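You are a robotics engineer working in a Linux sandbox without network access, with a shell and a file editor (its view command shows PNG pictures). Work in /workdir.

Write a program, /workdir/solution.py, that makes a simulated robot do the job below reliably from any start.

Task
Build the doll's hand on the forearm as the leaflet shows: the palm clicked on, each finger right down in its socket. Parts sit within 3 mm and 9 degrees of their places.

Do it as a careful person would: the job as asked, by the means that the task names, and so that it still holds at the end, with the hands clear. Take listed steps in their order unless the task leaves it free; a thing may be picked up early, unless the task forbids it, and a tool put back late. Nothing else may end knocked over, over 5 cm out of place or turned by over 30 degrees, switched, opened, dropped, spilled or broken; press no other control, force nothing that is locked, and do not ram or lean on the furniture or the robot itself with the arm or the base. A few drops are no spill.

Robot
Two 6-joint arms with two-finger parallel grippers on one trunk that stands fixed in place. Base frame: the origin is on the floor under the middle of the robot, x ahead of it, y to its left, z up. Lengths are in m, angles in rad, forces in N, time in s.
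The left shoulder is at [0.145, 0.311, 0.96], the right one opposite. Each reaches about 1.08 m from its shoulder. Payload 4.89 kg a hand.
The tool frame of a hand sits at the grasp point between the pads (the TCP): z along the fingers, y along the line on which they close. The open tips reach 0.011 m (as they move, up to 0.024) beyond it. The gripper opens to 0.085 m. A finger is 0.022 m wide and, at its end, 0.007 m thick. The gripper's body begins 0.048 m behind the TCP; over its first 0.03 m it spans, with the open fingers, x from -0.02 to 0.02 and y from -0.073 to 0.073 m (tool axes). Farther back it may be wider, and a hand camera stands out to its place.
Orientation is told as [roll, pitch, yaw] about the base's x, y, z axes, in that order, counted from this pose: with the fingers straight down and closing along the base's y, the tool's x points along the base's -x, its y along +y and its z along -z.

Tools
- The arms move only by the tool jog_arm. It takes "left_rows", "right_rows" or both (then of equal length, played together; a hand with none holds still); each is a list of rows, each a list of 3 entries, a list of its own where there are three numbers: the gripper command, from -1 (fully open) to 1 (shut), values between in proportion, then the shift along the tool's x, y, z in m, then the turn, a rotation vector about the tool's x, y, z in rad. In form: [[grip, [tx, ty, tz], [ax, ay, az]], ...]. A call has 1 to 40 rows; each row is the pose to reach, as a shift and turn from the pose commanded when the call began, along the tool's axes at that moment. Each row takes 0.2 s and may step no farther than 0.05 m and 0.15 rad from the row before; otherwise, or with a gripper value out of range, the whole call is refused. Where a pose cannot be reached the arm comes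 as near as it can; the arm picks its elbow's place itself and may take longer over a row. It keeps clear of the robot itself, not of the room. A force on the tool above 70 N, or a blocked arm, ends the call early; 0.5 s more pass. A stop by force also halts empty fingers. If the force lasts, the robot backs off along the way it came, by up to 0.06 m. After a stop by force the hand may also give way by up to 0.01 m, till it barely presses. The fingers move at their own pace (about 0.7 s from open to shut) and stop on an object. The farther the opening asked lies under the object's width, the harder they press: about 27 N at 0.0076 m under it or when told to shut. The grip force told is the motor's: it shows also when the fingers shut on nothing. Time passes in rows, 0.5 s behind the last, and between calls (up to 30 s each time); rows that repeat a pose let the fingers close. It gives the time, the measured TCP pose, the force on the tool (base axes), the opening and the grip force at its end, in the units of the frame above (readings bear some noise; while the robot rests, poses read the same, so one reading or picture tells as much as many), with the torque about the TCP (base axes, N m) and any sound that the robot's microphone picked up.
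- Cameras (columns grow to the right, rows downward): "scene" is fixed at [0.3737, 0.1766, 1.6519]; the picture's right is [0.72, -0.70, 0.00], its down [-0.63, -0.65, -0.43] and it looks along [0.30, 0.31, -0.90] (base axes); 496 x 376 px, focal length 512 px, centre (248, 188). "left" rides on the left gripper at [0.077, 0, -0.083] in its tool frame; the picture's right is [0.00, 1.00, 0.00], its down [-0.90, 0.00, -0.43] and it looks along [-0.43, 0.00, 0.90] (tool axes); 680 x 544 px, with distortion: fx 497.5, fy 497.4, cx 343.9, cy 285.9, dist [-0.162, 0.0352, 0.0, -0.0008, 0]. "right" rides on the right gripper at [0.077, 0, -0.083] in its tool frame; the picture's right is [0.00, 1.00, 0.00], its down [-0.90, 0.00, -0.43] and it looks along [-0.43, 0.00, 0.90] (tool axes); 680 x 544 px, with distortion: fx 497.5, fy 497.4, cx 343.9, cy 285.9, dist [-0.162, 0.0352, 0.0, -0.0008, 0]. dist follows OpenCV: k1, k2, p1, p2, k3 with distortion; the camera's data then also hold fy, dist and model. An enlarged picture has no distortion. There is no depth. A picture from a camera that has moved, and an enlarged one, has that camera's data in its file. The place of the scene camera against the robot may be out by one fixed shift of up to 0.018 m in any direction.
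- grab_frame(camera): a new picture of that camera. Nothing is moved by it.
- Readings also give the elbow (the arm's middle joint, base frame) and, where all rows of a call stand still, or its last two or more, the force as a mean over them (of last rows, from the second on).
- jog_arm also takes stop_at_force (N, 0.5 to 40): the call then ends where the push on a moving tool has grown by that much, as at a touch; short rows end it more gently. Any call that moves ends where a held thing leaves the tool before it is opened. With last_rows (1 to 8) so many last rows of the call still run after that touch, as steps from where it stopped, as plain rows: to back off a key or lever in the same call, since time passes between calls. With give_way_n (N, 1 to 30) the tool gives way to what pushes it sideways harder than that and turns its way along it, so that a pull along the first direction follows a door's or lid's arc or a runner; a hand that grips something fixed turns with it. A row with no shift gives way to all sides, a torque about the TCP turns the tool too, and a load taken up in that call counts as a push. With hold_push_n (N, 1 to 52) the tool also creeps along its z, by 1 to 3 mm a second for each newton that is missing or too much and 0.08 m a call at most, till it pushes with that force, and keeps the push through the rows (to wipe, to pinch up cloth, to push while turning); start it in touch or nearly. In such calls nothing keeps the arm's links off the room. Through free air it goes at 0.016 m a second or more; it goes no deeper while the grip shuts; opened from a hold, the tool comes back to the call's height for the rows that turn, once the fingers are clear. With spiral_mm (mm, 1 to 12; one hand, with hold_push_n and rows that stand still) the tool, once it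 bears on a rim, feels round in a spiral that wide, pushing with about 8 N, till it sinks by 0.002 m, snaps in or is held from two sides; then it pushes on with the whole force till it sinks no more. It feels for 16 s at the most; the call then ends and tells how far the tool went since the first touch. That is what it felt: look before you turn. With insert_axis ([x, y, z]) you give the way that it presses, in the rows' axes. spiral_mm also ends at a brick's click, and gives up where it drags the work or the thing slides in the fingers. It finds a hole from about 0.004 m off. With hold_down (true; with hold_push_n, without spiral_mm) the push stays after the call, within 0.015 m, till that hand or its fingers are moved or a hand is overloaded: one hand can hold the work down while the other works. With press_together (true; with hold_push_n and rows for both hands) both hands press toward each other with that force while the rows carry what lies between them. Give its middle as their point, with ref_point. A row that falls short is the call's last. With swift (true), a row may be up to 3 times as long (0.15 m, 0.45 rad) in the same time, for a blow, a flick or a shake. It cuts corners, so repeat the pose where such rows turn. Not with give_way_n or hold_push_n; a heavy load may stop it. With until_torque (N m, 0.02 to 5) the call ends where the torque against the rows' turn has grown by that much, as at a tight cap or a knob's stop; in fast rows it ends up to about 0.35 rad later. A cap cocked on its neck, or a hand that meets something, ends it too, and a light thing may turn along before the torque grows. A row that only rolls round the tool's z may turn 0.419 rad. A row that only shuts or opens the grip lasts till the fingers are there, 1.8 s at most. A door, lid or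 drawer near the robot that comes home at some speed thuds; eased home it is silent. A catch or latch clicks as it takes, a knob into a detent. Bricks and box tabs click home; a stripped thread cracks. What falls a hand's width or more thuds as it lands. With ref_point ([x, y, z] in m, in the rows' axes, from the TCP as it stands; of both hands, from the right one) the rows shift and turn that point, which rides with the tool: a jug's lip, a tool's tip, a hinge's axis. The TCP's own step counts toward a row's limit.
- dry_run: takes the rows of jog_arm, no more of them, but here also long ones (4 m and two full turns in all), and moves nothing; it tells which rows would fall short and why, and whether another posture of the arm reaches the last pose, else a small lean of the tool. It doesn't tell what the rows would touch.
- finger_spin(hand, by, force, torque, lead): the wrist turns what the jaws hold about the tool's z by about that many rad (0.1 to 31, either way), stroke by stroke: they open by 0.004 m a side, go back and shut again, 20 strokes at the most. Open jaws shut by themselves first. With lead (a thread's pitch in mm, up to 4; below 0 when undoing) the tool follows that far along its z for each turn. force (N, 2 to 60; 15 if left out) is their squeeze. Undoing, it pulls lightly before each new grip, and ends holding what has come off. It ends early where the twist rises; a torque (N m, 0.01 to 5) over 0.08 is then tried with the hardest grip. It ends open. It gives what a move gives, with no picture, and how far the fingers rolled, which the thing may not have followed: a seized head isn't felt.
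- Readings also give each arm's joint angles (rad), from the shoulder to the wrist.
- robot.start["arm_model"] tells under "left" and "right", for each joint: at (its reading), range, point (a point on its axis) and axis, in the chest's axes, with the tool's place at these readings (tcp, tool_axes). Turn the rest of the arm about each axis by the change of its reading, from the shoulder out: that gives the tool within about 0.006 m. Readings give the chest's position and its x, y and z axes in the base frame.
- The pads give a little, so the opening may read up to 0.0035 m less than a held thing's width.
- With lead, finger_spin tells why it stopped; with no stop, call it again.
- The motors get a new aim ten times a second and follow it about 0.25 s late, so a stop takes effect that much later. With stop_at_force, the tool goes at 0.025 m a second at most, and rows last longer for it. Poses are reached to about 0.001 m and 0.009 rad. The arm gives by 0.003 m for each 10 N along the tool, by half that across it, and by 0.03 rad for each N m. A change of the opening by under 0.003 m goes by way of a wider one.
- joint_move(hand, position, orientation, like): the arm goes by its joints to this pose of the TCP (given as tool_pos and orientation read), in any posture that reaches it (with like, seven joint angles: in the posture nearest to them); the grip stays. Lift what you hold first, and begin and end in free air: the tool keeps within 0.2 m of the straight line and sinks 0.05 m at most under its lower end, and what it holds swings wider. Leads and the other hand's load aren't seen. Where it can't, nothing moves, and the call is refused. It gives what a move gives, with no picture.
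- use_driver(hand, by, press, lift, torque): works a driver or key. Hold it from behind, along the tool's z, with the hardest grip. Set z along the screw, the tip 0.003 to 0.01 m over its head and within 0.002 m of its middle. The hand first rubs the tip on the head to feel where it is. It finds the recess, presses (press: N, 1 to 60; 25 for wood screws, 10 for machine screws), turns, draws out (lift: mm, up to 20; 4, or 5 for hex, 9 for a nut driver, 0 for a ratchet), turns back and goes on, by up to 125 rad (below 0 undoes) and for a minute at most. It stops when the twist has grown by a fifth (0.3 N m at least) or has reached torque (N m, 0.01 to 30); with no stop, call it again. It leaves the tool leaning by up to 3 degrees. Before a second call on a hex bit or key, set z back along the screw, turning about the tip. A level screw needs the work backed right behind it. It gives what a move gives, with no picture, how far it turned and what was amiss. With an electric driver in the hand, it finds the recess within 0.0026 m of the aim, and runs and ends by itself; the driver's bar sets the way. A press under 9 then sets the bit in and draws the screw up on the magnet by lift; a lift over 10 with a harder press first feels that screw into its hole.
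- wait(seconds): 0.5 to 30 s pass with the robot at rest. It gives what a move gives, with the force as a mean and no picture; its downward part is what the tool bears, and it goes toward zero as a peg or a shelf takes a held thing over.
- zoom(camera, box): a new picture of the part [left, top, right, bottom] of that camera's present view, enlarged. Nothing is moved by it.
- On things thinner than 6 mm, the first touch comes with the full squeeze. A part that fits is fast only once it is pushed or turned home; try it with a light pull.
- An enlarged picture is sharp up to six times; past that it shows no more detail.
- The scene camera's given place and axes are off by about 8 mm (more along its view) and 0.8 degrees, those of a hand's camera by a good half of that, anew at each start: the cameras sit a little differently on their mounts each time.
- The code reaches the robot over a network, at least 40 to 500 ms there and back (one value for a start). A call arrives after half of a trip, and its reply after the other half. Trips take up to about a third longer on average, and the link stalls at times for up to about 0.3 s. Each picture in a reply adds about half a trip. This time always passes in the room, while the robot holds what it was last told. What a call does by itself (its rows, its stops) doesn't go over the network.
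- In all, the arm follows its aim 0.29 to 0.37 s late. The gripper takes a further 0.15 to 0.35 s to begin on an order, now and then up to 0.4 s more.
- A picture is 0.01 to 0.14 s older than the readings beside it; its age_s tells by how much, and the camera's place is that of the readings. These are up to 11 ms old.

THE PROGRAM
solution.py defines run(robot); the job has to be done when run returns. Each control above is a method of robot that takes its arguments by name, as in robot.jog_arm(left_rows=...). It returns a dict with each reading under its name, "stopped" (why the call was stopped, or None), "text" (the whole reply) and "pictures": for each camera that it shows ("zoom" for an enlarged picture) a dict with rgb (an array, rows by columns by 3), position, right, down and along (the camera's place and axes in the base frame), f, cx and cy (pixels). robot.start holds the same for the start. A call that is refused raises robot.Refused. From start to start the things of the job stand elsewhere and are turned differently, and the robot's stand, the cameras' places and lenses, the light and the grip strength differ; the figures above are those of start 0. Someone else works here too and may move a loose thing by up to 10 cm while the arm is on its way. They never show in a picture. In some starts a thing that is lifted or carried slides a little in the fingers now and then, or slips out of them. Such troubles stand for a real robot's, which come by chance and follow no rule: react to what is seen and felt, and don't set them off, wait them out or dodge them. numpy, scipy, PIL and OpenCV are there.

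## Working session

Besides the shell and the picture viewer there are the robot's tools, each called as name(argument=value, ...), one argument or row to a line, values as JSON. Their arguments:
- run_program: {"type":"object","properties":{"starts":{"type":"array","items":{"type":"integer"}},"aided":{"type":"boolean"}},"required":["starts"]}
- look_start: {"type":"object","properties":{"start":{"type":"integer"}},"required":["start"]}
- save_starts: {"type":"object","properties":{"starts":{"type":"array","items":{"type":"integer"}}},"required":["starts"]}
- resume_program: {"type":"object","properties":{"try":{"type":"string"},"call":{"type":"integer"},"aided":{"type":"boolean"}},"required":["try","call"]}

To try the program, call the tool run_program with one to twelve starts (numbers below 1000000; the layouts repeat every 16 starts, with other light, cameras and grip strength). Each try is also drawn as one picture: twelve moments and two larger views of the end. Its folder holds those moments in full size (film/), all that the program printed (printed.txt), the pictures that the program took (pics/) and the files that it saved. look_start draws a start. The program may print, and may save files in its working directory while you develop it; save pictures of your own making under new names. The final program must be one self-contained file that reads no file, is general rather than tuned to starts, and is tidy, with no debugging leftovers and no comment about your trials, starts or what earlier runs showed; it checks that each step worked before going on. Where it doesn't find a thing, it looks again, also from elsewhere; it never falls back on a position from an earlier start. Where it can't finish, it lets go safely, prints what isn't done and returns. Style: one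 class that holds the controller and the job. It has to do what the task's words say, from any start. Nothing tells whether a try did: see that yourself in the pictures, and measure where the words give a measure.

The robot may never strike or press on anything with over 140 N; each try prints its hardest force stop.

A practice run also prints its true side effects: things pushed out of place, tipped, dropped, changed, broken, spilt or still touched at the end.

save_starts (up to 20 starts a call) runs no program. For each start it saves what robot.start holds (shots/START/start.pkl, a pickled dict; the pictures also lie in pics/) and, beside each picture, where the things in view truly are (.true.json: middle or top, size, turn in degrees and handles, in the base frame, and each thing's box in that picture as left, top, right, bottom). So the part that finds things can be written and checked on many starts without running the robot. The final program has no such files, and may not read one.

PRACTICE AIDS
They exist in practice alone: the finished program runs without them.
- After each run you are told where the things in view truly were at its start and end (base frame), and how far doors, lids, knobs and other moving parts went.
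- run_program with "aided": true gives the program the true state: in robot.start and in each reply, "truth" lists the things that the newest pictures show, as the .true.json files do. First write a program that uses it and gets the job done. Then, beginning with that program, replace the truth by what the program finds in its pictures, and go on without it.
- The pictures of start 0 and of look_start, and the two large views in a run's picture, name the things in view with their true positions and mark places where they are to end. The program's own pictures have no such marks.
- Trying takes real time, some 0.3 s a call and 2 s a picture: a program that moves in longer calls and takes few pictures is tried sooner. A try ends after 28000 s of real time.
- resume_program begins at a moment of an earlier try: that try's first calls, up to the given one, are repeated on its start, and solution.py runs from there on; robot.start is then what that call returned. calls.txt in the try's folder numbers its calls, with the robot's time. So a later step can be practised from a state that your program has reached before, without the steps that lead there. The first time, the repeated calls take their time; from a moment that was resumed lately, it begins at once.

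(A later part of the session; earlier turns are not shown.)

```bash
cd /workdir; sed -n 1,420p dev/core.py
```

```text
"""Builds the doll's hand on its forearm with the left arm, guided by the camera on that hand.

Every thing is described by a few convex pieces. Their outlines are fitted to the pictures to find where a thing
is, and their surfaces keep the gripper clear of it. Poses are 4 x 4 matrices; shapes are given in mm.
"""
from copy import copy
from itertools import product, takewhile
from types import SimpleNamespace

import cv2
import numpy as np
from numpy.linalg import inv, norm
from scipy.optimize import least_squares
from scipy.spatial import ConvexHull
from scipy.spatial.transform import Rotation

MM = 0.001
DEG = np.pi / 180
DOWN = np.diag([-1.0, 1.0, -1.0, 1.0])
FULL_OPENING = 85
USUAL_BENCH = 0.75
GOOD_FIT = 0.45

# Hue and its spread in degrees, then the strengths at which a colour begins to count and counts in full.
HUES = {'teal': (200, 45, 0.25, 0.55), 'green': (127, 25, 0.35, 0.7), 'purple': (-58, 19, 0.3, 0.65),
        'pink': (-23, 16, 0.3, 0.6), 'red': (12, 20, 0.45, 0.85), 'yellow': (79, 14, 0.6, 1.0),
        'gold': (73, 18, 0.5, 0.85)}

# In the leaflet's order: length and radius, then x, z and slant of the socket's mouth on the palm.
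FINGERS = {'pink': (42, 3.85, -18.45, 42.05, -21), 'red': (40, 4.7, 27.5, 25.15, 42),
           'green': (50, 4, -6.25, 45.45, -10), 'yellow': (55, 4, 6.15, 47.9, 0.5),
           'purple': (48, 4, 18.55, 45.15, 12)}
PEG = 13
WRIST_TOP = 91.7


def shift(x, y, z):
    pose = np.eye(4)
    pose[:3, 3] = x, y, z
    return pose


def turn(x, y, z):
    pose = np.eye(4)
    pose[:3, :3] = cv2.Rodrigues(np.array([x, y, z], float))[0]
    return pose


def spins(count, span=360):
    return [turn(0, 0, angle * DEG) for angle in np.arange(count) * span / count]


def either_way(about_x, about_y):
    return [turn(side * about_x * DEG, side * about_y * DEG, 0) for side in (1, -1)]


def rotvec(pose):
    return Rotation.from_matrix(pose[:3, :3]).as_rotvec()


def apply(pose, points):
    return np.asarray(points) @ pose[:3, :3].T + pose[:3, 3]


def ramp(value, low, high):
    return np.clip((value - low) / (high - low), 0, 1)


def first(pair):
    return pair[0]


def wrap(angle):
    return (angle + np.pi) % (2 * np.pi) - np.pi


def lathe(*profile):
    """Points of a round body about z, from (radius, height) pairs."""
    return loft(*[(0, radius, radius, z) for radius, z in profile], roundness=1)


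def loft(*sections, roundness):
    """Points of a body with oval sections: (middle in x, half size in x, half size in y, height)."""
    around = np.linspace(0, 2 * np.pi, 32, endpoint=False)
    ring = np.c_[np.cos(around), np.sin(around)]
    ring = np.sign(ring) * np.abs(ring) ** roundness
    return MM * np.array([(middle + x * a, y * b, z) for middle, x, y, z in sections for a, b in ring])


def block(x, y, bottom, top):
    """Corners of a box about z, from its half sizes and heights."""
    return MM * np.array(list(product((-x, x), (-y, y), (bottom, top))))


def piece(colour, points, pose=np.eye(4), kind='solid'):
    """A convex piece of a thing. Its kind is solid, face (flat, seen from +z only) or hole."""
    return SimpleNamespace(colour=colour, points=apply(pose, points), kind=kind, axis=pose[:3, 2])


def skin(shape):
    """The origin of a shape and points spread over its surface."""
    points = [np.zeros((1, 3))]
    for solid in (p.points for p in shape if p.kind == 'solid'):
        for corners in solid[ConvexHull(solid).simplices]:
            steps = int(norm(corners - np.roll(corners, 1, 0), axis=1).max() / (4 * MM)) + 1
            shares = [(i, j, steps - i - j) for i in range(steps + 1) for j in range(steps + 1 - i)]
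            points.append(np.array(shares) / steps @ corners)
    points = np.vstack(points)
    return points[np.unique(np.round(points / (3 * MM)), axis=0, return_index=True)[1]]


def tip_reach(opening):
    return 24 - 13 * (opening / FULL_OPENING) ** 2.7


def gripper_boxes(width, opening):
    """Lower and upper corners of pad, bracket, knuckle, links, body, camera and its counterpart, on the +y side."""
    near, far, tip = width / 2, opening / 2, tip_reach(width)
    return MM * np.array([((-11, near, tip - 38), (11, far + 7, tip)), ((-8, near + 7, -30), (8, far + 14, tip - 6)),
                          ((-14, near, -38), (14, far + 33, tip - 38)), ((-22, -73, -100), (22, 73, -38)),
                          ((-42, -46, -260), (42, 46, -98)), ((56, -22, -125), (105, 22, -78)),
                          ((-60, -22, -125), (-30, 22, -78))])


def both_sides(boxes):
    """The corners of each of the gripper's boxes and of its mirror image."""
    return [box[list(product((0, 1), repeat=3)), (0, 1, 2)] * (1, side, 1) for box in boxes for side in (1, -1)]


def grips(height, width, depths, facings=(np.eye(4),), cost=0, leans=range(-90, 91, 15), off_centre=True):
    """Ways to hold a part at a height on its axis: the tool's pose in the part's frame, with a cost."""
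    holds = [(0, depth) for depth in depths] + off_centre * [*product((-6, 6), depths), (-8.5, 2.3), (8.5, 2.3)]
    ways = []
    for facing, lean, (aside, depth), gap in product(facings, leans, holds, (5, 2.5)):
        pose = shift(0, 0, height * MM) @ facing @ turn(0, lean * DEG, 0) @ DOWN
        pose = pose @ shift(aside * MM, 0, (depth - tip_reach(width)) * MM)
        boxes = gripper_boxes(width, width + 2 * gap)
        ways.append(SimpleNamespace(pose=pose, width=width, opening=width + 2 * gap, boxes=boxes, corners=np.vstack(both_sides(boxes)),
                                    cost=cost + abs(lean) / 20 + abs(aside) / 8 + 2 * (depths[0] / depth) ** 0.5 + 5 / gap))
    return ways


def tilted(*tilts):
    """Rests at the given tilts in all directions, each with leeway in degrees."""
    return [(spin @ turn(0, tilt * DEG, 0), leeway) for tilt, count, leeway in tilts for spin in spins(count)]


def thing(name, shape, spot, middle, rests, **more):
    """spot: colour and radii of its patch in a picture. rests: ways it may lie, with the tilt (degrees) each allows."""
    return SimpleNamespace(name=name, shape=shape, skin=skin(shape), colour=spot[0], radii=spot[1:], rests=rests,
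                           middle=MM * np.array(middle), coarseness=np.clip(spot[2] / 12, 0.8, 2),
                           pose=None, last_seen=None, pressed=False, done=False, false_leads=[], **more)


def hoop(name, colour, outer, inner, height, spot, **more):
    shape = [piece(colour, lathe((outer, 0.1 * height), (outer, 0.9 * height)))]
    shape += [piece(colour, lathe((inner, share * height)), kind='hole') for share in (0.03, 0.97)]
    rests = tilted((0, 1, 0.1), (30, 8, 15), (75, 8, 15))
    return thing(name, shape, spot, (0, 0, height / 2), rests, turns=spins(24), lies=[[np.eye(4)], either_way(0, 30)], kind='hoop', push=4,
                 grips=grips(height / 2, 2 * outer, (height / 2 - 1.5, 1.2, 0.3)), **more)


def socket(colour):
    _, _, x, z, slant = FINGERS[colour]
    return shift(x * MM, 0, z * MM) @ turn(0, slant * DEG, 0)


def finger(colour):
    length, r = FINGERS[colour][:2]
    shape = [piece(colour, lathe((r, length - 11.1), (0.98 * r, length - 5), (0.71 * r, length - 1.5), (0.27 * r, length))),
             piece('plain', lathe((1.04 * r, PEG), (1.08 * r, length - 11.1)))]
    rests = tilted((0, 1, 2), (25, 8, 15), (55, 14, 15), (90, 20, 15), (125, 14, 15), (155, 8, 15))
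    ways = grips(length - 8, 2 * r, (7, 3, 1.5))
    for height in (length / 2 + 4, PEG + 5, PEG):
        ways += grips(height, 2 * r, (7, 3, 1.5), cost=3, leans=[lean for lean in range(-165, 166, 15) if abs(lean) > 30])
    return thing(colour + ' finger', shape, (colour, 0, 5, 9), (0, 0, length - 6), rests, turns=spins(24), kind='finger',
                 grips=ways, lies=[either_way(0, tilt) for tilt in (90, 120, 60, 145)], push=9, entry=PEG * MM,
                 seat=shift(0, 0, WRIST_TOP * MM) @ socket(colour) @ shift(0, 0, -PEG * MM))


def palm_shape(pose):
    shape = [piece('plain', loft((0, 8, 8.3, 0), (1.4, 15.6, 8.8, 8), (2.4, 21.4, 8.5, 16), (0.85, 22.8, 8, 27),
                                 (0.1, 23, 7, 37.2), roundness=0.7), pose)]
    for colour in FINGERS:
        shape += [piece('plain', lathe((5.2, -8), (5.2, -0.4), (4.6, 0.2)), pose @ socket(colour)),
                  piece('brass', lathe((3.25, 0)), pose @ socket(colour), 'face')]
    return shape


def palm():
    rests = [(spin @ turn(roll * DEG, 0, 0), 15 if roll else 2) for roll in (0, 65, -65, 100, -100) for spin in spins(12)]
    ways = grips(31, 16, (8, 5), spins(2))
    for x, z, slant, width, cost in ((0, 41, 0, 47, 4), (4.5, 22, 0, 54, 5), (3, 24, 90, 48, 6), (-2, 24, 45, 50, 7)):
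        across = [shift(x * MM, 0, 0) @ turn(0, slant * DEG, 0) @ turn(0, 0, angle * DEG) for angle in (90, -90)]
        ways += grips(z, width, (6, 4), across, cost, off_centre=False)
    return thing('palm', palm_shape(np.eye(4)), ('plain', 0, 25, 33), (3, 0, 27), rests, turns=spins(1), kind='palm',
                 grips=ways, lies=[[np.eye(4)], either_way(90, 0), either_way(120, 0), either_way(55, 0)], push=18, entry=15 * MM,
                 seat=shift(0, 0, WRIST_TOP * MM))


class Setback(Exception):
    """A step went wrong in a way that is worth another try."""


class HandBuilder:
    def __init__(self, robot):
        self.robot = robot
        self.read(robot.start)
        self.aim, self.grip, self.sounds = self.tool, -1.0, ''
        self.shoulder = np.add(robot.start['chest position'], robot.start['arm_model']['left']['point'][0])
        self.lens = robot.start['pictures']['left']
        self.camera_on_tool = inv(self.tool) @ self.frame_of(self.lens)
        self.mount, self.tint, self.bench = np.eye(4), (0, 0), USUAL_BENCH
        self.held, self.failed_grasps, self.leeway = None, [], 0

        flat = [(spin, 0.2) for spin in spins(6, 180)]
        self.stand = thing('stand', [piece('teal', lathe((16.2, 25), (17, 65), (16, 73.6))),
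                                     piece('plain', block(44.4, 34.5, 0, 25)),
                                     piece('grey', lathe((11.35, 73.6), (11.35, 88.8), (9.7, 92))),
                                     piece('gold', block(4.7, 1.7, 92, 106.2))], ('teal', 0, 20, 30), (0, 0, 52), flat)
        self.board = thing('board', [piece('board', block(42, 80, 0, 8))], ('board', 0, 70, 90), (0, 0, 8), flat)
        self.tang = thing('tang', [piece('gold', block(4.7, 1.7, 0, 12))], ('gold', 0, 7.5, 10), (0, 0, 6), flat)
        self.rack = thing('rack', [piece('board', block(40, 65, 0, 20))], ('board', 0, 60, 80), (0, 0, 20), flat)
        self.cuff = hoop('cuff', 'plain', 19, 12.35, 10, ('plain', 12, 19, 23), seat=shift(0, 0, 73.6 * MM), entry=33 * MM)
        self.palm = palm()
        self.ring = hoop('ring', 'gold', 6.8, 4.96, 8, ('gold', 0, 7.5, 10), entry=42 * MM,
                         seat=shift(0, 0, WRIST_TOP * MM) @ socket('yellow'))
        self.fingers = [finger(colour) for colour in FINGERS]
        self.parts = [self.cuff, self.palm, *self.fingers, self.ring]

    # The arm

    def read(self, reply):
        self.tool = shift(*reply['left_tool_pos'])
        self.tool[:3, :3] = Rotation.from_euler('xyz', reply['left_orientation']).as_matrix() @ DOWN[:3, :3]
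        self.opening = reply['left_opening'] / MM

    def jog(self, path, **options):
        """Plays a list of tool poses. Tells whether the call was stopped."""
        steps = [inv(self.aim) @ pose for pose in path]
        reply = self.robot.jog_arm(left_rows=[[self.grip, s[:3, 3].tolist(), rotvec(s).tolist()] for s in steps], **options)
        self.read(reply)
        self.sounds += str(reply.get('heard', ''))
        error = inv(path[-1]) @ self.tool
        calm = len(path) > 1 and path[-1] is path[-2]
        if reply['stopped'] or 'hold_push_n' in options or norm(error[:3, 3]) > (1.5 if calm else 10) * MM:
            self.aim = self.tool
        else:
            self.aim = path[-1] @ shift(*0.25 * calm * error[:3, 3]) @ turn(*0.25 * calm * rotvec(error))
        if self.held and self.opening < self.held.grip.width - 4:
            part, self.held, self.grip = self.held.part, None, -1.0
            part.pose, part.last_seen = None, self.tool[:3, 3]
            raise Setback(f'the {part.name} slipped out')
        return bool(reply['stopped'])

    def posture(self, tool):
        """The arm's heading and the wrist's pitch, side and roll angles; then the place of the wrist's first joint."""
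        x, y, z = apply(tool, [0, 0, -0.242]) - self.shoulder
        radius = max(np.hypot(x, y), 0.14)
        heading = np.arctan2(y, x) + np.arcsin(0.133 / radius)
        axes = turn(0, 0, -heading) @ tool @ DOWN
        pitch, roll = np.arctan2(axes[0, 2], axes[2, 2]), np.arctan2(axes[1, 0], axes[1, 1])
        joint = np.sqrt(radius ** 2 - 0.133 ** 2) - 0.1 * np.cos(pitch), z + 0.1 * np.sin(pitch)
        return np.array([heading, pitch, np.arcsin(np.clip(-axes[1, 2], -1, 1)), roll]), joint

    def effort(self, tool):
        """How awkward a tool pose is for the arm; infinite where it is out of reach or brings the wrist low."""
        if tool[2, 2] > 0.15:
            return np.inf
        (_, pitch, side, roll), (out, up) = self.posture(tool)
        stretch = np.hypot(out, up)
        if (not 0.22 < stretch < 0.8 or not -1.7 < pitch < 1.0 or abs(side) > 1.15 or abs(roll) > 2.8
                or self.shoulder[2] + up < self.bench + 0.08):
            return np.inf
        return 1.5 * (pitch ** 2 + side ** 2) + 3 * max(pitch, 0) ** 2 + 0.25 * roll ** 2 + 3 * ramp(stretch, 0.77, 0.8)

    def between(self, start, end, shares):
        """Tool poses on the straight line between two, with the wrist's joints turning evenly."""
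        first, last = self.posture(start)[0], self.posture(end)[0]
        for share in shares:
            heading, pitch, side, roll = first + share * (last - first)
            place = shift(*start[:3, 3] + share * (end - start)[:3, 3])
            yield place @ turn(0, 0, heading) @ turn(0, pitch, 0) @ turn(side, 0, 0) @ turn(0, 0, roll) @ DOWN

    def move(self, target, step=0.045, rest=0, **options):
        """Goes to a tool pose in a straight line. Tells whether a touch ended the move."""
        angle = np.abs(self.posture(target)[0] - self.posture(self.aim)[0])
        rows = int(1.3 * max(norm((target - self.aim)[:3, 3]) / step, (angle[0] + angle[3] + norm(angle[1:3])) / 0.135)) + 1
        if rows + rest > 40:
            return any(self.move(pose, step, rest, **options) for pose in list(self.between(self.aim, target, (0.5, 1))))
        shares = np.arange(1, rows + 1) / rows
        shares = 0.55 * shares + 0.45 * np.sin(shares * np.pi / 2) ** 2
        stopped = self.jog([*self.between(self.aim, target, shares)] + [target] * rest, **options)
        if not (stopped and options) and norm((self.tool - target)[:3, 3]) > 10 * MM:
            raise Setback('the arm was held up')
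        return stopped

    def aloft(self, tool):
        """The tool pose, raised till the gripper and its load pass over all the things."""
        points = np.vstack(both_sides(gripper_boxes(0, self.opening)))
        if self.held:
            points = np.vstack([points, apply(self.held.pose, self.held.part.skin)])
        top = max([self.bench + 0.11] + [cloud[:, 2].max() for cloud in self.clouds(self.held and self.held.part)])
        return shift(0, 0, max(0, top + 0.025 - apply(tool, points)[:, 2].min())) @ tool

    def fly(self, target):
        """Goes to a tool pose by way of a height that is clear of everything."""
        level = max(self.aloft(shift(0, 0, -pose[2, 3]) @ pose)[2, 3]
                    for pose in self.between(self.aim, target, np.linspace(0, 1, 5)))
        for pose in (self.aim, target):
            if pose[2, 3] < level - 3 * MM:
                pose = shift(0, 0, level - pose[2, 3]) @ pose
                self.move(pose)
        if target[2, 3] < level - 3 * MM:
            self.creep(target)
        else:
            self.move(target, rest=2)

    def creep(self, target):
        """Goes to a tool pose among the things, where nothing should be touched before the end."""
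        start = self.aim
        if self.move(target, 0.01, rest=2, stop_at_force=6) and norm((self.tool - target)[:3, 3]) > 2.5 * MM:
            self.move(start, 0.02)
            raise Setback('something is in the way')

    def set_opening(self, opening, rows=3):
        self.grip = float(np.clip(1 - 2 * opening / FULL_OPENING, -1, 1))
        self.jog([self.aim] * rows)

    def park_right_arm(self):
        axes = Rotation.from_euler('xyz', self.robot.start['right_orientation']).as_matrix() @ DOWN[:3, :3]
        way = axes.T @ [-0.05, -0.22, 0.05]
        self.robot.jog_arm(right_rows=[[-1, (way * row / 7).tolist(), [0, 0, 0]] for row in range(1, 8)])

    # Pictures

    def view(self, point, distance, lean=0.45, yaw=0):
        """A tool pose whose camera faces a point, leaning and turned from the arm's heading as far as it reaches."""
        heading = self.posture(shift(*point) @ DOWN)[0][0]
        easy = np.r_[self.shoulder[:2] + 0.65 * (point - self.shoulder)[:2] / norm((point - self.shoulder)[:2]), self.bench]
        for nearer, share in product(np.linspace(0, 1, 11), repeat=2):
            facing = turn(0, 0, heading + yaw * (1 - share ** 2)) @ turn(0, -lean - share * (1 - lean), 0) @ DOWN
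            camera = shift(*point + nearer * (easy - point)) @ facing @ turn(0, 0, np.pi / 2) @ shift(0, 0, -distance)
            tool = self.aloft(camera @ inv(self.camera_on_tool))
            if self.effort(tool) < np.inf:
                return tool
        raise Setback('the place to look at is out of reach')

    @staticmethod
    def frame_of(shot):
        frame = shift(*shot['position'])
        frame[:3, :3] = Rotation.from_matrix(np.array([shot['right'], shot['down'], shot['along']]).T).as_matrix()
        return frame

    def develop(self, shot):
        """Splits a picture into brightness and two colour ratios, which shadows leave alone."""
        logs = np.log(cv2.GaussianBlur(shot['rgb'].astype(np.float32), (0, 0), 0.7) + 4)
        return SimpleNamespace(frame=self.frame_of(shot), f=shot['f'], centre=np.array([shot['cx'], shot['cy']]) - 0.5,
                               u=logs[..., 0] - logs[..., 1], v=logs[..., 1] - logs[..., 2], light=logs.mean(2),
                               hidden=np.zeros(logs.shape[:2], bool), maps={})

    def snap(self, point, zoom):
        """An enlarged picture around a point, with the gripper's fingers marked as hiding what is behind them."""
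        seen = apply(inv(self.tool @ self.camera_on_tool @ self.mount), point)
        ray = np.clip(seen[:2] / max(seen[2], 0.01), -0.8, 0.8)
        ray = ray * np.polyval([*self.lens['dist'][1::-1], 1], ray @ ray)
        size = np.array(self.lens['rgb'].shape[1::-1])
        middle = np.clip(self.lens['f'] * ray + [self.lens['cx'], self.lens['cy']], size / 2 / zoom, size - size / 2 / zoom)
        box = np.r_[middle - size / 2 / zoom, middle + size / 2 / zoom].round().astype(int).tolist()
        picture = self.develop(self.robot.zoom(camera='left', box=box)['pictures']['zoom'])
        return self.hide(picture, apply(self.tool, both_sides(gripper_boxes(self.opening, self.opening)[:3])))

    def camera(self, picture):
        return picture.frame @ self.mount

    def pixels(self, picture, points):
        seen = apply(inv(self.camera(picture)), points)
        return picture.centre + picture.f * seen[..., :2] / np.maximum(seen[..., 2:], 0.01)

    def shows(self, picture, points):
        """Which of the points lie in the open part of a picture."""
        pixels = self.pixels(picture, points).reshape(-1, 2)
        inside = np.clip(pixels, 4, np.array(picture.light.shape[::-1]) - 5)
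        return (pixels == inside).all(1) & ~picture.hidden[tuple(inside.astype(int).T[::-1])]

    def cover(self, picture, bodies):
        """The pixels that convex bodies take up."""
        covered = np.zeros(picture.light.shape, np.uint8)
        for body in bodies:
            cv2.fillConvexPoly(covered, cv2.convexHull(self.pixels(picture, body).round().astype(np.int32)), 1)
        return covered > 0

    def hide(self, picture, bodies):
        """A copy of the picture in which convex bodies are left out of all fits."""
        picture = copy(picture)
        picture.hidden = picture.hidden | self.cover(picture, bodies)
        return picture

    def balance(self, picture):
        """Takes the camera's colour cast from the bench, the commonest warm and bright colour in the picture."""
        warm = (picture.u > 0.05) & (picture.v > 0.08) & (picture.light > np.percentile(picture.light, 60))
        counts = np.histogram2d(picture.u[warm], picture.v[warm], 100, [[0, 1], [0, 1]])[0]
        peak = np.unravel_index(cv2.GaussianBlur(counts, (0, 0), 2).argmax(), counts.shape)
        self.tint = (peak[0] + 0.5) / 100 - 0.14, (peak[1] + 0.5) / 100 - 0.22

    def colour_map(self, picture, colour):
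        """How much each pixel has a colour. Any colour without a hue stands for what is not wood."""
        if colour not in picture.maps:
            u, v = picture.u - self.tint[0], picture.v - self.tint[1]
            if colour in HUES:
                hue, spread, faint, full = HUES[colour]
                off = np.abs(wrap(np.arctan2(v, u) - hue * DEG)) / DEG
                found = ramp(off, 1.25 * spread, 0.75 * spread) * ramp(np.hypot(u, v), faint, full)
            elif colour == 'board':
                found = ramp(u + v, 0.3, 0.58) * ramp(v, 0.75, 0.6)
            elif colour == 'brass':
                found = ramp(u + v, -0.1, 0.35)
            else:
                found = ramp(u + v, 0.34, 0.1) * ramp(np.hypot(u, v), 0.5, 0.35)
            picture.maps[colour] = found.astype(np.float32)
```

```bash
cd /workdir; sed -n 420,780p dev/core.py
```

```text
            picture.maps[colour] = found.astype(np.float32)
        return picture.maps[colour]

    def on_plane(self, picture, pixel, height):
        eye = self.camera(picture)
        ray = eye[:3, :3] @ np.r_[(pixel - picture.centre) / picture.f, 1]
        return eye[:3, 3] + ray * (height - eye[2, 3]) / min(ray[2], -0.1)

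    def spots(self, picture, item, height, count=6):
        """Places at the given height where a patch like that of the thing stands out, best first."""
        rows, columns = picture.light.shape
        corners = np.array([self.on_plane(picture, np.array(c), height)[:2] for c in product((0, columns), (0, rows))])
        eye = self.camera(picture)
        low, high = (np.clip(c, eye[:2, 3] - 0.9, eye[:2, 3] + 0.9) for c in (corners.min(0), corners.max(0)))
        inner, outer, clear = item.radii
        cell = max(outer * MM / 8, (eye[2, 3] - height) / picture.f)
        lens = np.array([[picture.f, 0, picture.centre[0]], [0, picture.f, picture.centre[1]], [0, 0, 1]])
        warp = lens @ (inv(eye) @ shift(*low, height))[:3, [0, 1, 3]] * [cell, cell, 1]
        flat = cv2.warpPerspective(self.colour_map(picture, item.colour) * ~picture.hidden, warp,
                                   tuple(((high - low) / cell).astype(int) + 1), flags=cv2.INTER_LINEAR | cv2.WARP_INVERSE_MAP)
        size = int(1.3 * clear * MM / cell) + 1
        radius = np.hypot(*np.mgrid[-size:size + 1, -size:size + 1]) * cell / MM
        flat = cv2.morphologyEx(flat, cv2.MORPH_TOPHAT, (radius <= outer).astype(np.uint8))
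        patch = (radius >= inner) & (radius <= outer)
        around = (radius < 0.75 * inner) | (radius >= clear) & (radius <= 1.3 * clear)
        score = cv2.filter2D(flat, -1, patch / patch.sum() - around / around.sum(), borderType=cv2.BORDER_CONSTANT)
        found = []
        while len(found) < count and score.max() > 0.12:
            row, column = np.unravel_index(score.argmax(), score.shape)
            found.append(np.r_[low + cell * np.array([column, row]), height])
            cv2.circle(score, (int(column), int(row)), int(0.7 * size), 0, -1)
        return found

    # Fitting shapes to pictures

    def outline(self, picture, shape, pose):
        """Visible points along the outlines of a shape: for each piece the points, pixels and outward directions."""
        view = inv(self.camera(picture)) @ pose
        hulls = []
        for part in shape:
            seen = apply(view, part.points)
            middle = seen.mean(0)
            if seen[:, 2].min() < 0.02 or part.kind == 'face' and view[:3, :3] @ part.axis @ middle > -0.25 * norm(middle):
                continue
            pixels = picture.centre + picture.f * seen[:, :2] / seen[:, 2:]
            order = cv2.convexHull(pixels.astype(np.float32), returnPoints=False).ravel()
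            order = np.r_[order, order[0]]
            sides = np.diff(pixels[order], axis=0)
            lengths = norm(sides, axis=1) + 1e-9
            hulls.append(SimpleNamespace(part=part, depth=middle[2], points=part.points[order], pixels=pixels[order],
                                         lengths=lengths, normals=sides[:, ::-1] * [1, -1] / lengths[:, None]))
        for hull in hulls:
            run = np.r_[0, np.cumsum(hull.lengths)]
            count = int(np.clip(run[-1] * hull.depth / picture.f / (0.8 * MM), 16, 64))
            at = (np.arange(count) + 0.5) * run[-1] / count
            side = np.searchsorted(run, at) - 1
            share = ((at - run[side]) / hull.lengths[side])[:, None]
            points = hull.points[side] * (1 - share) + hull.points[side + 1] * share
            pixels = self.pixels(picture, apply(pose, points))
            keep, hole = self.shows(picture, apply(pose, points)), hull.part.kind == 'hole'
            for other in hulls:
                if other is not hull and other.part.kind == hull.part.kind != 'face':
                    inside = (pixels @ other.normals.T - (other.pixels[:-1] * other.normals).sum(1)).max(1) < 1
                    if hole or other.depth < hull.depth or other.part.colour == hull.part.colour:
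                        keep &= inside == hole
            if keep.any():
                yield hull.part.colour, points[keep], pixels[keep], hull.normals[side[keep]] * (-1 if hole else 1)

    def edges(self, picture, shape, pose, reach):
        """Matches the outline with edges within reach. Rows: point, normal of the edge's plane of sight, strength."""
        blur = max(1.5, 0.25 * reach * picture.f / max((inv(self.camera(picture)) @ pose)[2, 3], 0.05))
        taps = np.arange(-21, 22) / 3
        tried = taps[9:-9]
        gap = taps[:, None] - tried
        inner, outer = (np.maximum(sign * gap, 0) * np.exp(-gap ** 2 / 2) for sign in (-1, 1))
        inner, outer = inner / inner.sum(0), outer / outer.sum(0)
        rows = [np.zeros((0, 7))]
        for colour, points, pixels, normals in self.outline(picture, shape, pose):
            lines = (pixels[:, None] + normals[:, None] * (taps * blur)[:, None]).astype(np.float32)
            hue, light = (cv2.remap(image, lines, None, cv2.INTER_LINEAR, borderMode=cv2.BORDER_REPLICATE)
                          for image in (self.colour_map(picture, colour), picture.light))
            step = hue @ (inner - outer)
            strength = np.maximum(step, 0)
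            if colour not in HUES:
                strength += 0.4 * (hue @ inner) * (step > -0.2) * ramp(np.abs(light @ (inner - outer)), 0, 0.4)
            best = (strength * (1 - 0.02 * tried ** 2)).argmax(1)
            found = pixels + normals * (tried[best] * blur)[:, None]
            planes = np.c_[normals, -(normals * (found - picture.centre)).sum(1) / picture.f]
            strength = ramp(strength[np.arange(len(best)), best], 0.12, 0.5) * (best > 0) * (best < len(tried) - 1)
            rows.append(np.c_[points, planes / norm(planes, axis=1)[:, None], strength])
        return np.vstack(rows)

    def fit(self, pictures, shape, guess, slack, axes, reaches=(4, 2.5, 1.5, 0.8, 0.8), start=None):
        """Moves a shape onto its edges in the pictures. Gives the share of its outline that was found, and its pose.

        slack says how far the guess may be out, in mm and degrees, along and about the given axes.
        """
        stiffness = 1 / (np.array(slack) * [MM, MM, MM, DEG, DEG, DEG]) ** 2
        pose = guess if start is None else start
        moved = inv(axes) @ pose @ inv(guess) @ axes
        move = np.r_[moved[:3, 3], rotvec(moved)]
        for reach in reaches:
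            rows = [(self.edges(p, shape, pose, reach * MM), inv(axes) @ self.camera(p), p.f) for p in pictures]
            points = apply(inv(axes) @ guess, np.vstack([r[:, :3] for r, _, _ in rows]))
            planes = np.vstack([r[:, 3:6] @ eye[:3, :3].T for r, eye, _ in rows])
            eyes = np.vstack([np.tile(eye[:3, 3], (len(r), 1)) for r, eye, _ in rows])
            noise = np.concatenate([np.full(len(r), max(0.25 * reach * MM, 0.7 * norm(eye[:3, 3]) / f)) for r, eye, f in rows])
            strength = np.concatenate([r[:, 6] for r, _, _ in rows])
            if len(strength) < 10:
                return 0.0, guess
            for _ in range(3):
                turned = apply(turn(*move[3:]), points)
                errors = (planes * (turned + move[:3] - eyes)).sum(1)
                slopes = np.c_[planes, np.cross(turned, planes)]
                weights = 0.3 * strength / (noise ** 2 + errors ** 2)
                move = move - np.linalg.solve(slopes.T * weights @ slopes + np.diag(stiffness),
                                              slopes.T @ (weights * errors) + stiffness * move)
            pose = axes @ shift(*move[:3]) @ turn(*move[3:]) @ inv(axes) @ guess
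        return float((strength * np.exp(-0.5 * (errors / (1.5 * noise)) ** 2)).sum() / max(len(strength), 30)), pose

    def refit(self, item, pictures, slack):
        """Fits a thing where it is believed to be."""
        return self.fit(pictures, item.shape, item.pose, slack, shift(*apply(item.pose, item.middle)),
                        np.geomspace(4, item.coarseness, 5))

    def anchors(self, item, pictures, height):
        """Where the middle of a thing may be. Two pictures give the height as well."""
        if len(pictures) == 1:
            return self.spots(pictures[0], item, height)
        found = []
        eyes = [self.camera(picture)[:3, 3] for picture in pictures]
        for pair in product(*(self.spots(picture, item, height) for picture in pictures)):
            rays = np.subtract(pair, eyes)
            ends = eyes + rays * np.linalg.lstsq(rays.T * [1, -1], eyes[1] - eyes[0], rcond=None)[0][:, None]
            if norm(ends[0] - ends[1]) < 0.5 * item.radii[1] * MM + 2 * MM and -0.06 < ends[0, 2] - height < 0.2:
                found.append(ends.mean(0))
        return found

    def stands_out(self, item, picture, pose):
        """From 0 to 1, how plainly a thing at a pose is in view, filled with its colour and surrounded by another."""
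        own = [p for p in item.shape if p.colour == item.colour]
        filled = self.cover(picture, [apply(pose, p.points) for p in own if p.kind == 'solid'])
        if item is self.cuff or item is self.ring:
            filled &= ~np.logical_and(*(self.cover(picture, [apply(pose, p.points)]) for p in own if p.kind == 'hole'))
        elif pose[:3, 2] @ (self.camera(picture) - pose)[:3, 3] < 0:
            filled &= ~self.cover(picture, [apply(pose, p.points) for p in item.shape if p.kind == 'solid' and p.colour != item.colour])
        band = int(0.25 * np.sqrt(filled.sum())) + 3
        around = cv2.blur(filled * np.uint8(255), (band, band)) > 0
        colour, free = self.colour_map(picture, item.colour), ~picture.hidden
        inside, outside = (colour[where & free].sum() / (1 + (where & free).sum()) for where in (filled, around & ~filled))
        return ramp(inside - outside, 0.1, 0.45) * ramp(self.shows(picture, apply(pose, item.skin)).mean(), 0.3, 0.7)

    def match(self, item, pictures, anchor, rests):
        """Tries every way in which a thing may lie at a place. Gives the best score and its pose."""
        reaches = np.geomspace(max(4, item.radii[1] / 2), item.coarseness, 7)
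        slab = item.colour == 'board'
        height_slack = 0.3 if slab else (8 if item is self.stand else 3) * len(pictures) ** 2
        trials = []
        for rest, tilt in rests:
            middle = anchor
            if len(pictures) == 1 and not slab:
                height = self.bench + 5 * MM + (item.middle - item.skin) @ rest[2, :3]
                middle = self.on_plane(pictures[0], self.pixels(pictures[0], anchor), height.max())
            guess = shift(*middle - apply(rest, item.middle)) @ rest
            problem = pictures, item.shape, guess, (30, 30, height_slack, tilt, tilt, 30), shift(*middle)
            trials.append((*self.fit(*problem, reaches[:3]), problem, 0.04 * (tilt < 5)))
        best = 0, None
        for _, start, problem, bonus in sorted(trials, key=lambda trial: -trial[0] - trial[3])[:5]:
            quality, pose = self.fit(*problem, reaches[2:], start)
            if not bonus and quality > 0.7 * max(best[0], GOOD_FIT):
                tips = [problem[4] @ spin @ turn(0.3, 0, 0) @ inv(problem[4] @ spin) @ pose for spin in spins(4)]
                quality, pose = max([(quality, pose)] + [self.fit(*problem, reaches[3:], tip) for tip in tips], key=first)
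            if quality + bonus > best[0]:
                score = (quality + bonus) * max(self.stands_out(item, picture, pose) for picture in pictures)
                best = max(best, (score, pose), key=first)
        return best

    def worth_a_look(self, item, place):
        """Whether a place is near the stand, not in the air, and has not been searched for the thing in vain."""
        away, height = norm((place - self.stand.pose[:3, 3])[:2]), place[2] - self.bench
        return (away < 0.4 and -0.01 < height and (height < 0.07 or away < 0.08)
                and all(norm((place - lead)[:2]) > 0.025 for lead in item.false_leads))

    def detect(self, item, pictures, near=None, least=GOOD_FIT):
        """Tries a thing on each likely patch. Gives the best pose, or None. Ring and tang must beat each other."""
        rests = item.rests + ([(self.seat(item), 10)] if near is not None else [])
        rival = {'ring': self.tang, 'tang': self.ring}.get(item.name)
        best = least, None
        for anchor in self.anchors(item, pictures[:1] if item.colour == 'board' else pictures, self.bench + item.middle[2]):
            if item is self.stand or self.worth_a_look(item, anchor) and (near is None or norm(anchor - near) < 0.06):
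                score, pose = self.match(item, pictures, anchor, rests)
                if score > best[0] and not (rival and self.match(rival, pictures, anchor, rival.rests)[0] > score):
                    best = score, pose
        return best[1]

    def settled(self, part, pose):
        """A round part's pose with its y level; squared up, and laid on the bench or a slab, if it nearly is so."""
        heading, tilt = np.arctan2(pose[1, 2], pose[0, 2]), np.arccos(np.clip(pose[2, 2], -1, 1))
        if part.kind == 'hoop' and tilt > np.pi / 2:
            heading, tilt = heading + np.pi, np.pi - tilt
        square = np.round(tilt / (np.pi / 2)) * np.pi / 2
        rest = turn(0, 0, heading) @ turn(0, square if abs(tilt - square) < (12 if part.kind == 'hoop' else 3.5) * DEG else tilt, 0)
        pose = shift(*apply(pose, part.middle) - apply(rest, part.middle)) @ rest
        gap = min(self.bench + MM * np.array([0, 8, 20, 25]) - apply(pose, part.skin)[:, 2].min(), key=abs)
        return shift(0, 0, gap) @ pose if abs(gap) < 3 * MM and (part.kind == 'hoop' or tilt > 0.3) else pose

    # What is where

    def seat(self, part):
        return self.stand.pose @ part.seat

    def clouds(self, without=None):
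        """Surface points of every thing whose place is known."""
        return [apply(self.seat(item) if item.done else item.pose, item.skin)
                for item in (self.stand, self.board, self.tang, self.rack, *self.parts)
                if item is not without and (item.done or item.pose is not None)]

    def behind_parts(self, pictures, *shown):
        """The pictures with the held part and the built ones left out, except those to be shown."""
        bodies = [apply(self.seat(part), part.skin) for part in self.parts if part.done and part not in shown]
        if self.held:
            bodies.append(apply(self.tool @ self.held.pose, self.held.part.skin))
        return [self.hide(picture, bodies) for picture in pictures]

    def beside_stand(self, picture):
        """The picture without the stand's own plain and brass surfaces, which could be taken for a part."""
        base, *bodies = [p.points for p in self.stand.shape[1:]] + [block(19, 0.5, 5, 19) + [0, -35 * MM, 0]]
        if self.cuff.done:
            bodies.append(apply(self.cuff.seat, self.cuff.skin))
        picture = self.hide(picture, [apply(self.stand.pose, body) for body in bodies])
        base, plain = self.cover(picture, [apply(self.stand.pose, base)]), self.colour_map(picture, 'plain')
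        if (base & (plain > 0.5)).any():
            paler = ramp(picture.light - np.percentile(picture.light[base & (plain > 0.5)], 40), 0.2, 0.45)
            picture.maps = {**picture.maps, 'plain': np.where(base, plain * paler, plain).astype(np.float32)}
        return picture

    def clear_sight(self, tool, point, without=None):
        """From 0 to 1, how well the camera sees past the known things to a point."""
        ray = (tool @ self.camera_on_tool)[:3, 3] - point
        offsets = np.vstack([point + [0, 1, 0.1]] + self.clouds(without)) - point
        offsets = offsets[offsets[:, 2] > 5 * MM]
        along = offsets @ ray / norm(ray)
        return min((norm(offsets - np.outer(along, ray / norm(ray)), axis=1) / (0.012 + 0.1 * np.abs(along))).min(), 1)

    def track_stand(self, pictures, slack=4, guesses=()):
        """Refits the stand with the palm on it, if that is built. Tells whether it is about where it was."""
        shape = self.stand.shape
        if self.palm.done:
            shape = shape[:2] + palm_shape(self.palm.seat)
        pictures, slacks = self.behind_parts(pictures, self.palm), (slack, slack, 0.02, 0.01, 0.01, slack)
        quality, pose = max((self.fit(pictures, shape, guess, slacks, guess, np.geomspace(reach, 0.7, 7))
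                             for guess in (self.stand.pose, *guesses) for reach in (2.5, 2 * slack)), key=first)
        if quality > GOOD_FIT:
            self.stand.pose = pose
        return quality > GOOD_FIT

    def look_twice(self, point, distance, zoom, part=None):
        """Two pictures of a point from a little apart, from where the least is in the way."""
        heading, pairs = self.posture(shift(*point) @ DOWN)[0][0], []
        for lean, yaw in product((0.35, 0.05, -0.2), (0, -1.3, 1.3)):
            side = apply(turn(0, 0, heading + yaw), [0, 0.2 * distance, 0])
            pairs.append([self.view(point + offset, distance, lean, yaw) for offset in (side, -side)])
        pair = max(pairs, key=lambda pair: round(5 * min(self.clear_sight(tool, point, part) for tool in pair)))
        pictures = []
        for tool in sorted(pair, key=lambda tool: norm((tool - self.tool)[:3, 3])):
            self.fly(tool)
            pictures.append(self.snap(point, zoom))
        return pictures

    def places(self, likely, spacing, radius):
        """Places on the bench to look at, the nearest to the likely place first."""
        centre = self.stand.pose if self.stand.pose is not None else shift(*likely)
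        steps = spacing * np.arange(-2, 3)
        grid = [apply(centre, [x, y, 0]) for x, y in product(steps, steps[1:-1]) if np.hypot(x, y) < radius]
        grid = [np.r_[place[:2], self.bench] for place in [likely] + sorted(grid, key=lambda place: norm((place - likely)[:2]))]
        return [place for place in grid if 0.3 < norm((place - self.shoulder)[:2]) < 1.05]

    def find_stand(self):
        """Finds the stand by its teal sleeve: first where the scene camera shows that colour, then all around."""
        self.mount, self.stand.pose = np.eye(4), None
        scene = self.develop(self.robot.grab_frame(camera='scene')['pictures']['scene'])
        self.balance(scene)
        hints = self.spots(scene, self.stand, self.bench + self.stand.middle[2], 3)
        hints = [hint for hint in hints if 0.35 < norm((hint - self.shoulder)[:2]) < 0.95]
        for place in hints + self.places(self.shoulder + [0.6, -0.1, 0], 0.25, 0.4):
            pictures = self.look_twice(place, 0.42, 1.2)
            self.balance(pictures[0])
            self.stand.pose = self.detect(self.stand, pictures)
            if self.stand.pose is not None:
                self.bench = self.stand.pose[2, 3]
                return
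        raise Setback('the stand is nowhere to be seen')

    def calibrate(self):
        """Looks at the stand from several sides and solves for its pose and the seat of the camera on the hand."""
        pictures, rows = [], []
        top = apply(self.stand.pose, [0, 0, 0.085])
        for distance, lean, yaw in ((0.24, 0.1, 0), (0.2, 0.1, -1.2), (0.22, 0.75, -1.2), (0.2, 0.75, 1.2), (0.22, 0.1, 1.2)):
            self.fly(self.view(top, distance, lean, yaw))
            pictures.append(self.snap(top - [0, 0, 0.02], 2.4))
            for miss in [(0, 0, 0), (0.015, 0, 0), (-0.015, 0, 0), (0, 0.015, 0), (0, -0.015, 0)]:
                quality, pose = self.fit(pictures[-1:], self.stand.shape, shift(*miss) @ self.stand.pose, (15, 15, 15, 1, 1, 3),
                                         shift(*top), (16, 10, 7, 4, 2.5, 1.5, 0.8, 0.8))
                if quality > GOOD_FIT:
                    break
            else:
                raise Setback('the stand has moved')
            rows.append(self.edges(pictures[-1], self.stand.shape, pose, 0.8 * MM))

        def poses(x):
            return self.mount @ shift(*x[:3]) @ turn(*x[3:6]), shift(*x[6:9]) @ upright @ turn(0, 0, x[9])

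        def misses(x):
            mount, stand = poses(x)
            return np.concatenate([np.sqrt(r[:, 6]) * (r[:, 3:6] * apply(inv(p.frame @ mount) @ stand, r[:, :3])).sum(1)
                                   for p, r in zip(pictures, rows)]) / MM

        for _ in range(2):
            upright = shift(*self.stand.pose[:3, 3]) @ turn(0, 0, np.arctan2(self.stand.pose[1, 0], self.stand.pose[0, 0]))
            self.mount, self.stand.pose = poses(least_squares(misses, np.zeros(10), loss='soft_l1', f_scale=0.15, x_scale=MM).x)
            rows = [self.edges(picture, self.stand.shape, self.stand.pose, 0.8 * MM) for picture in pictures]
        if min(self.fit([p], self.stand.shape, self.stand.pose, [0.01] * 6, shift(*top), [0.8])[0] for p in pictures) < 0.35:
            raise Setback('the views of the stand do not agree')
        self.bench = self.stand.pose[2, 3]

    def front_yaw(self):
        """The turn from the arm's heading at which the camera faces the stand's front."""
        return wrap(np.arctan2(self.stand.pose[1, 1], self.stand.pose[0, 1]) - self.posture(self.stand.pose @ DOWN)[0][0])

    def find_front(self):
        """Turns the stand's frame so that the side with the brass plate is its -y."""
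        if abs(self.front_yaw()) > np.pi / 2:
            self.stand.pose = self.stand.pose @ turn(0, 0, np.pi)
        for _ in range(2):
            self.fly(self.view(apply(self.stand.pose, [0, 0, 0.06]), 0.28, 0.85, np.clip(self.front_yaw(), -2.4, 2.4)))
            picture = self.snap(apply(self.stand.pose, [0, 0, 0.045]), 2.5)
            if not self.track_stand([picture]):
                raise Setback('the stand has moved')
            face = MM * np.array([[(x, -35, z) for x in range(-40, 41)] for z in range(7, 17)])
            pixels = self.pixels(picture, apply(self.stand.pose, face)).astype(np.float32)
            light = cv2.remap(picture.light, pixels, None, cv2.INTER_LINEAR)
            if light[:, 23:58].std() > 0.05 + 2 * min(light[:, :15].std(), light[:, -15:].std()):
                return
            self.stand.pose = self.stand.pose @ turn(0, 0, np.pi)
        raise Setback('the FRONT plate is not to be seen')

    def follow_stand(self):
        """Finds the stand again after it was moved."""
        before = self.stand.pose
        for place in self.places(before[:3, 3], 0.12, 0.13):
            self.fly(self.view(place + [0.04, 0, 0.05], 0.36))
            picture = self.snap(place + [0, 0, 0.05], 1.4)
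            guesses = [shift(*(spot - before[:3, 3])[:2], 0) @ before @ turn(0, 0, angle * DEG) for angle in (0, 25, -25, 50, -50)
                       for spot in self.spots(picture, self.stand, self.bench + self.stand.middle[2])]
            if self.track_stand([picture], 8, guesses):
                return
        raise Setback('the stand is nowhere to be seen')

    def take_stock(self, pictures, without=None):
        """Brings the places of the loose things up to date, the plainest first so that none is taken for another."""
        known = [without] if without and without.pose is not None else []
```

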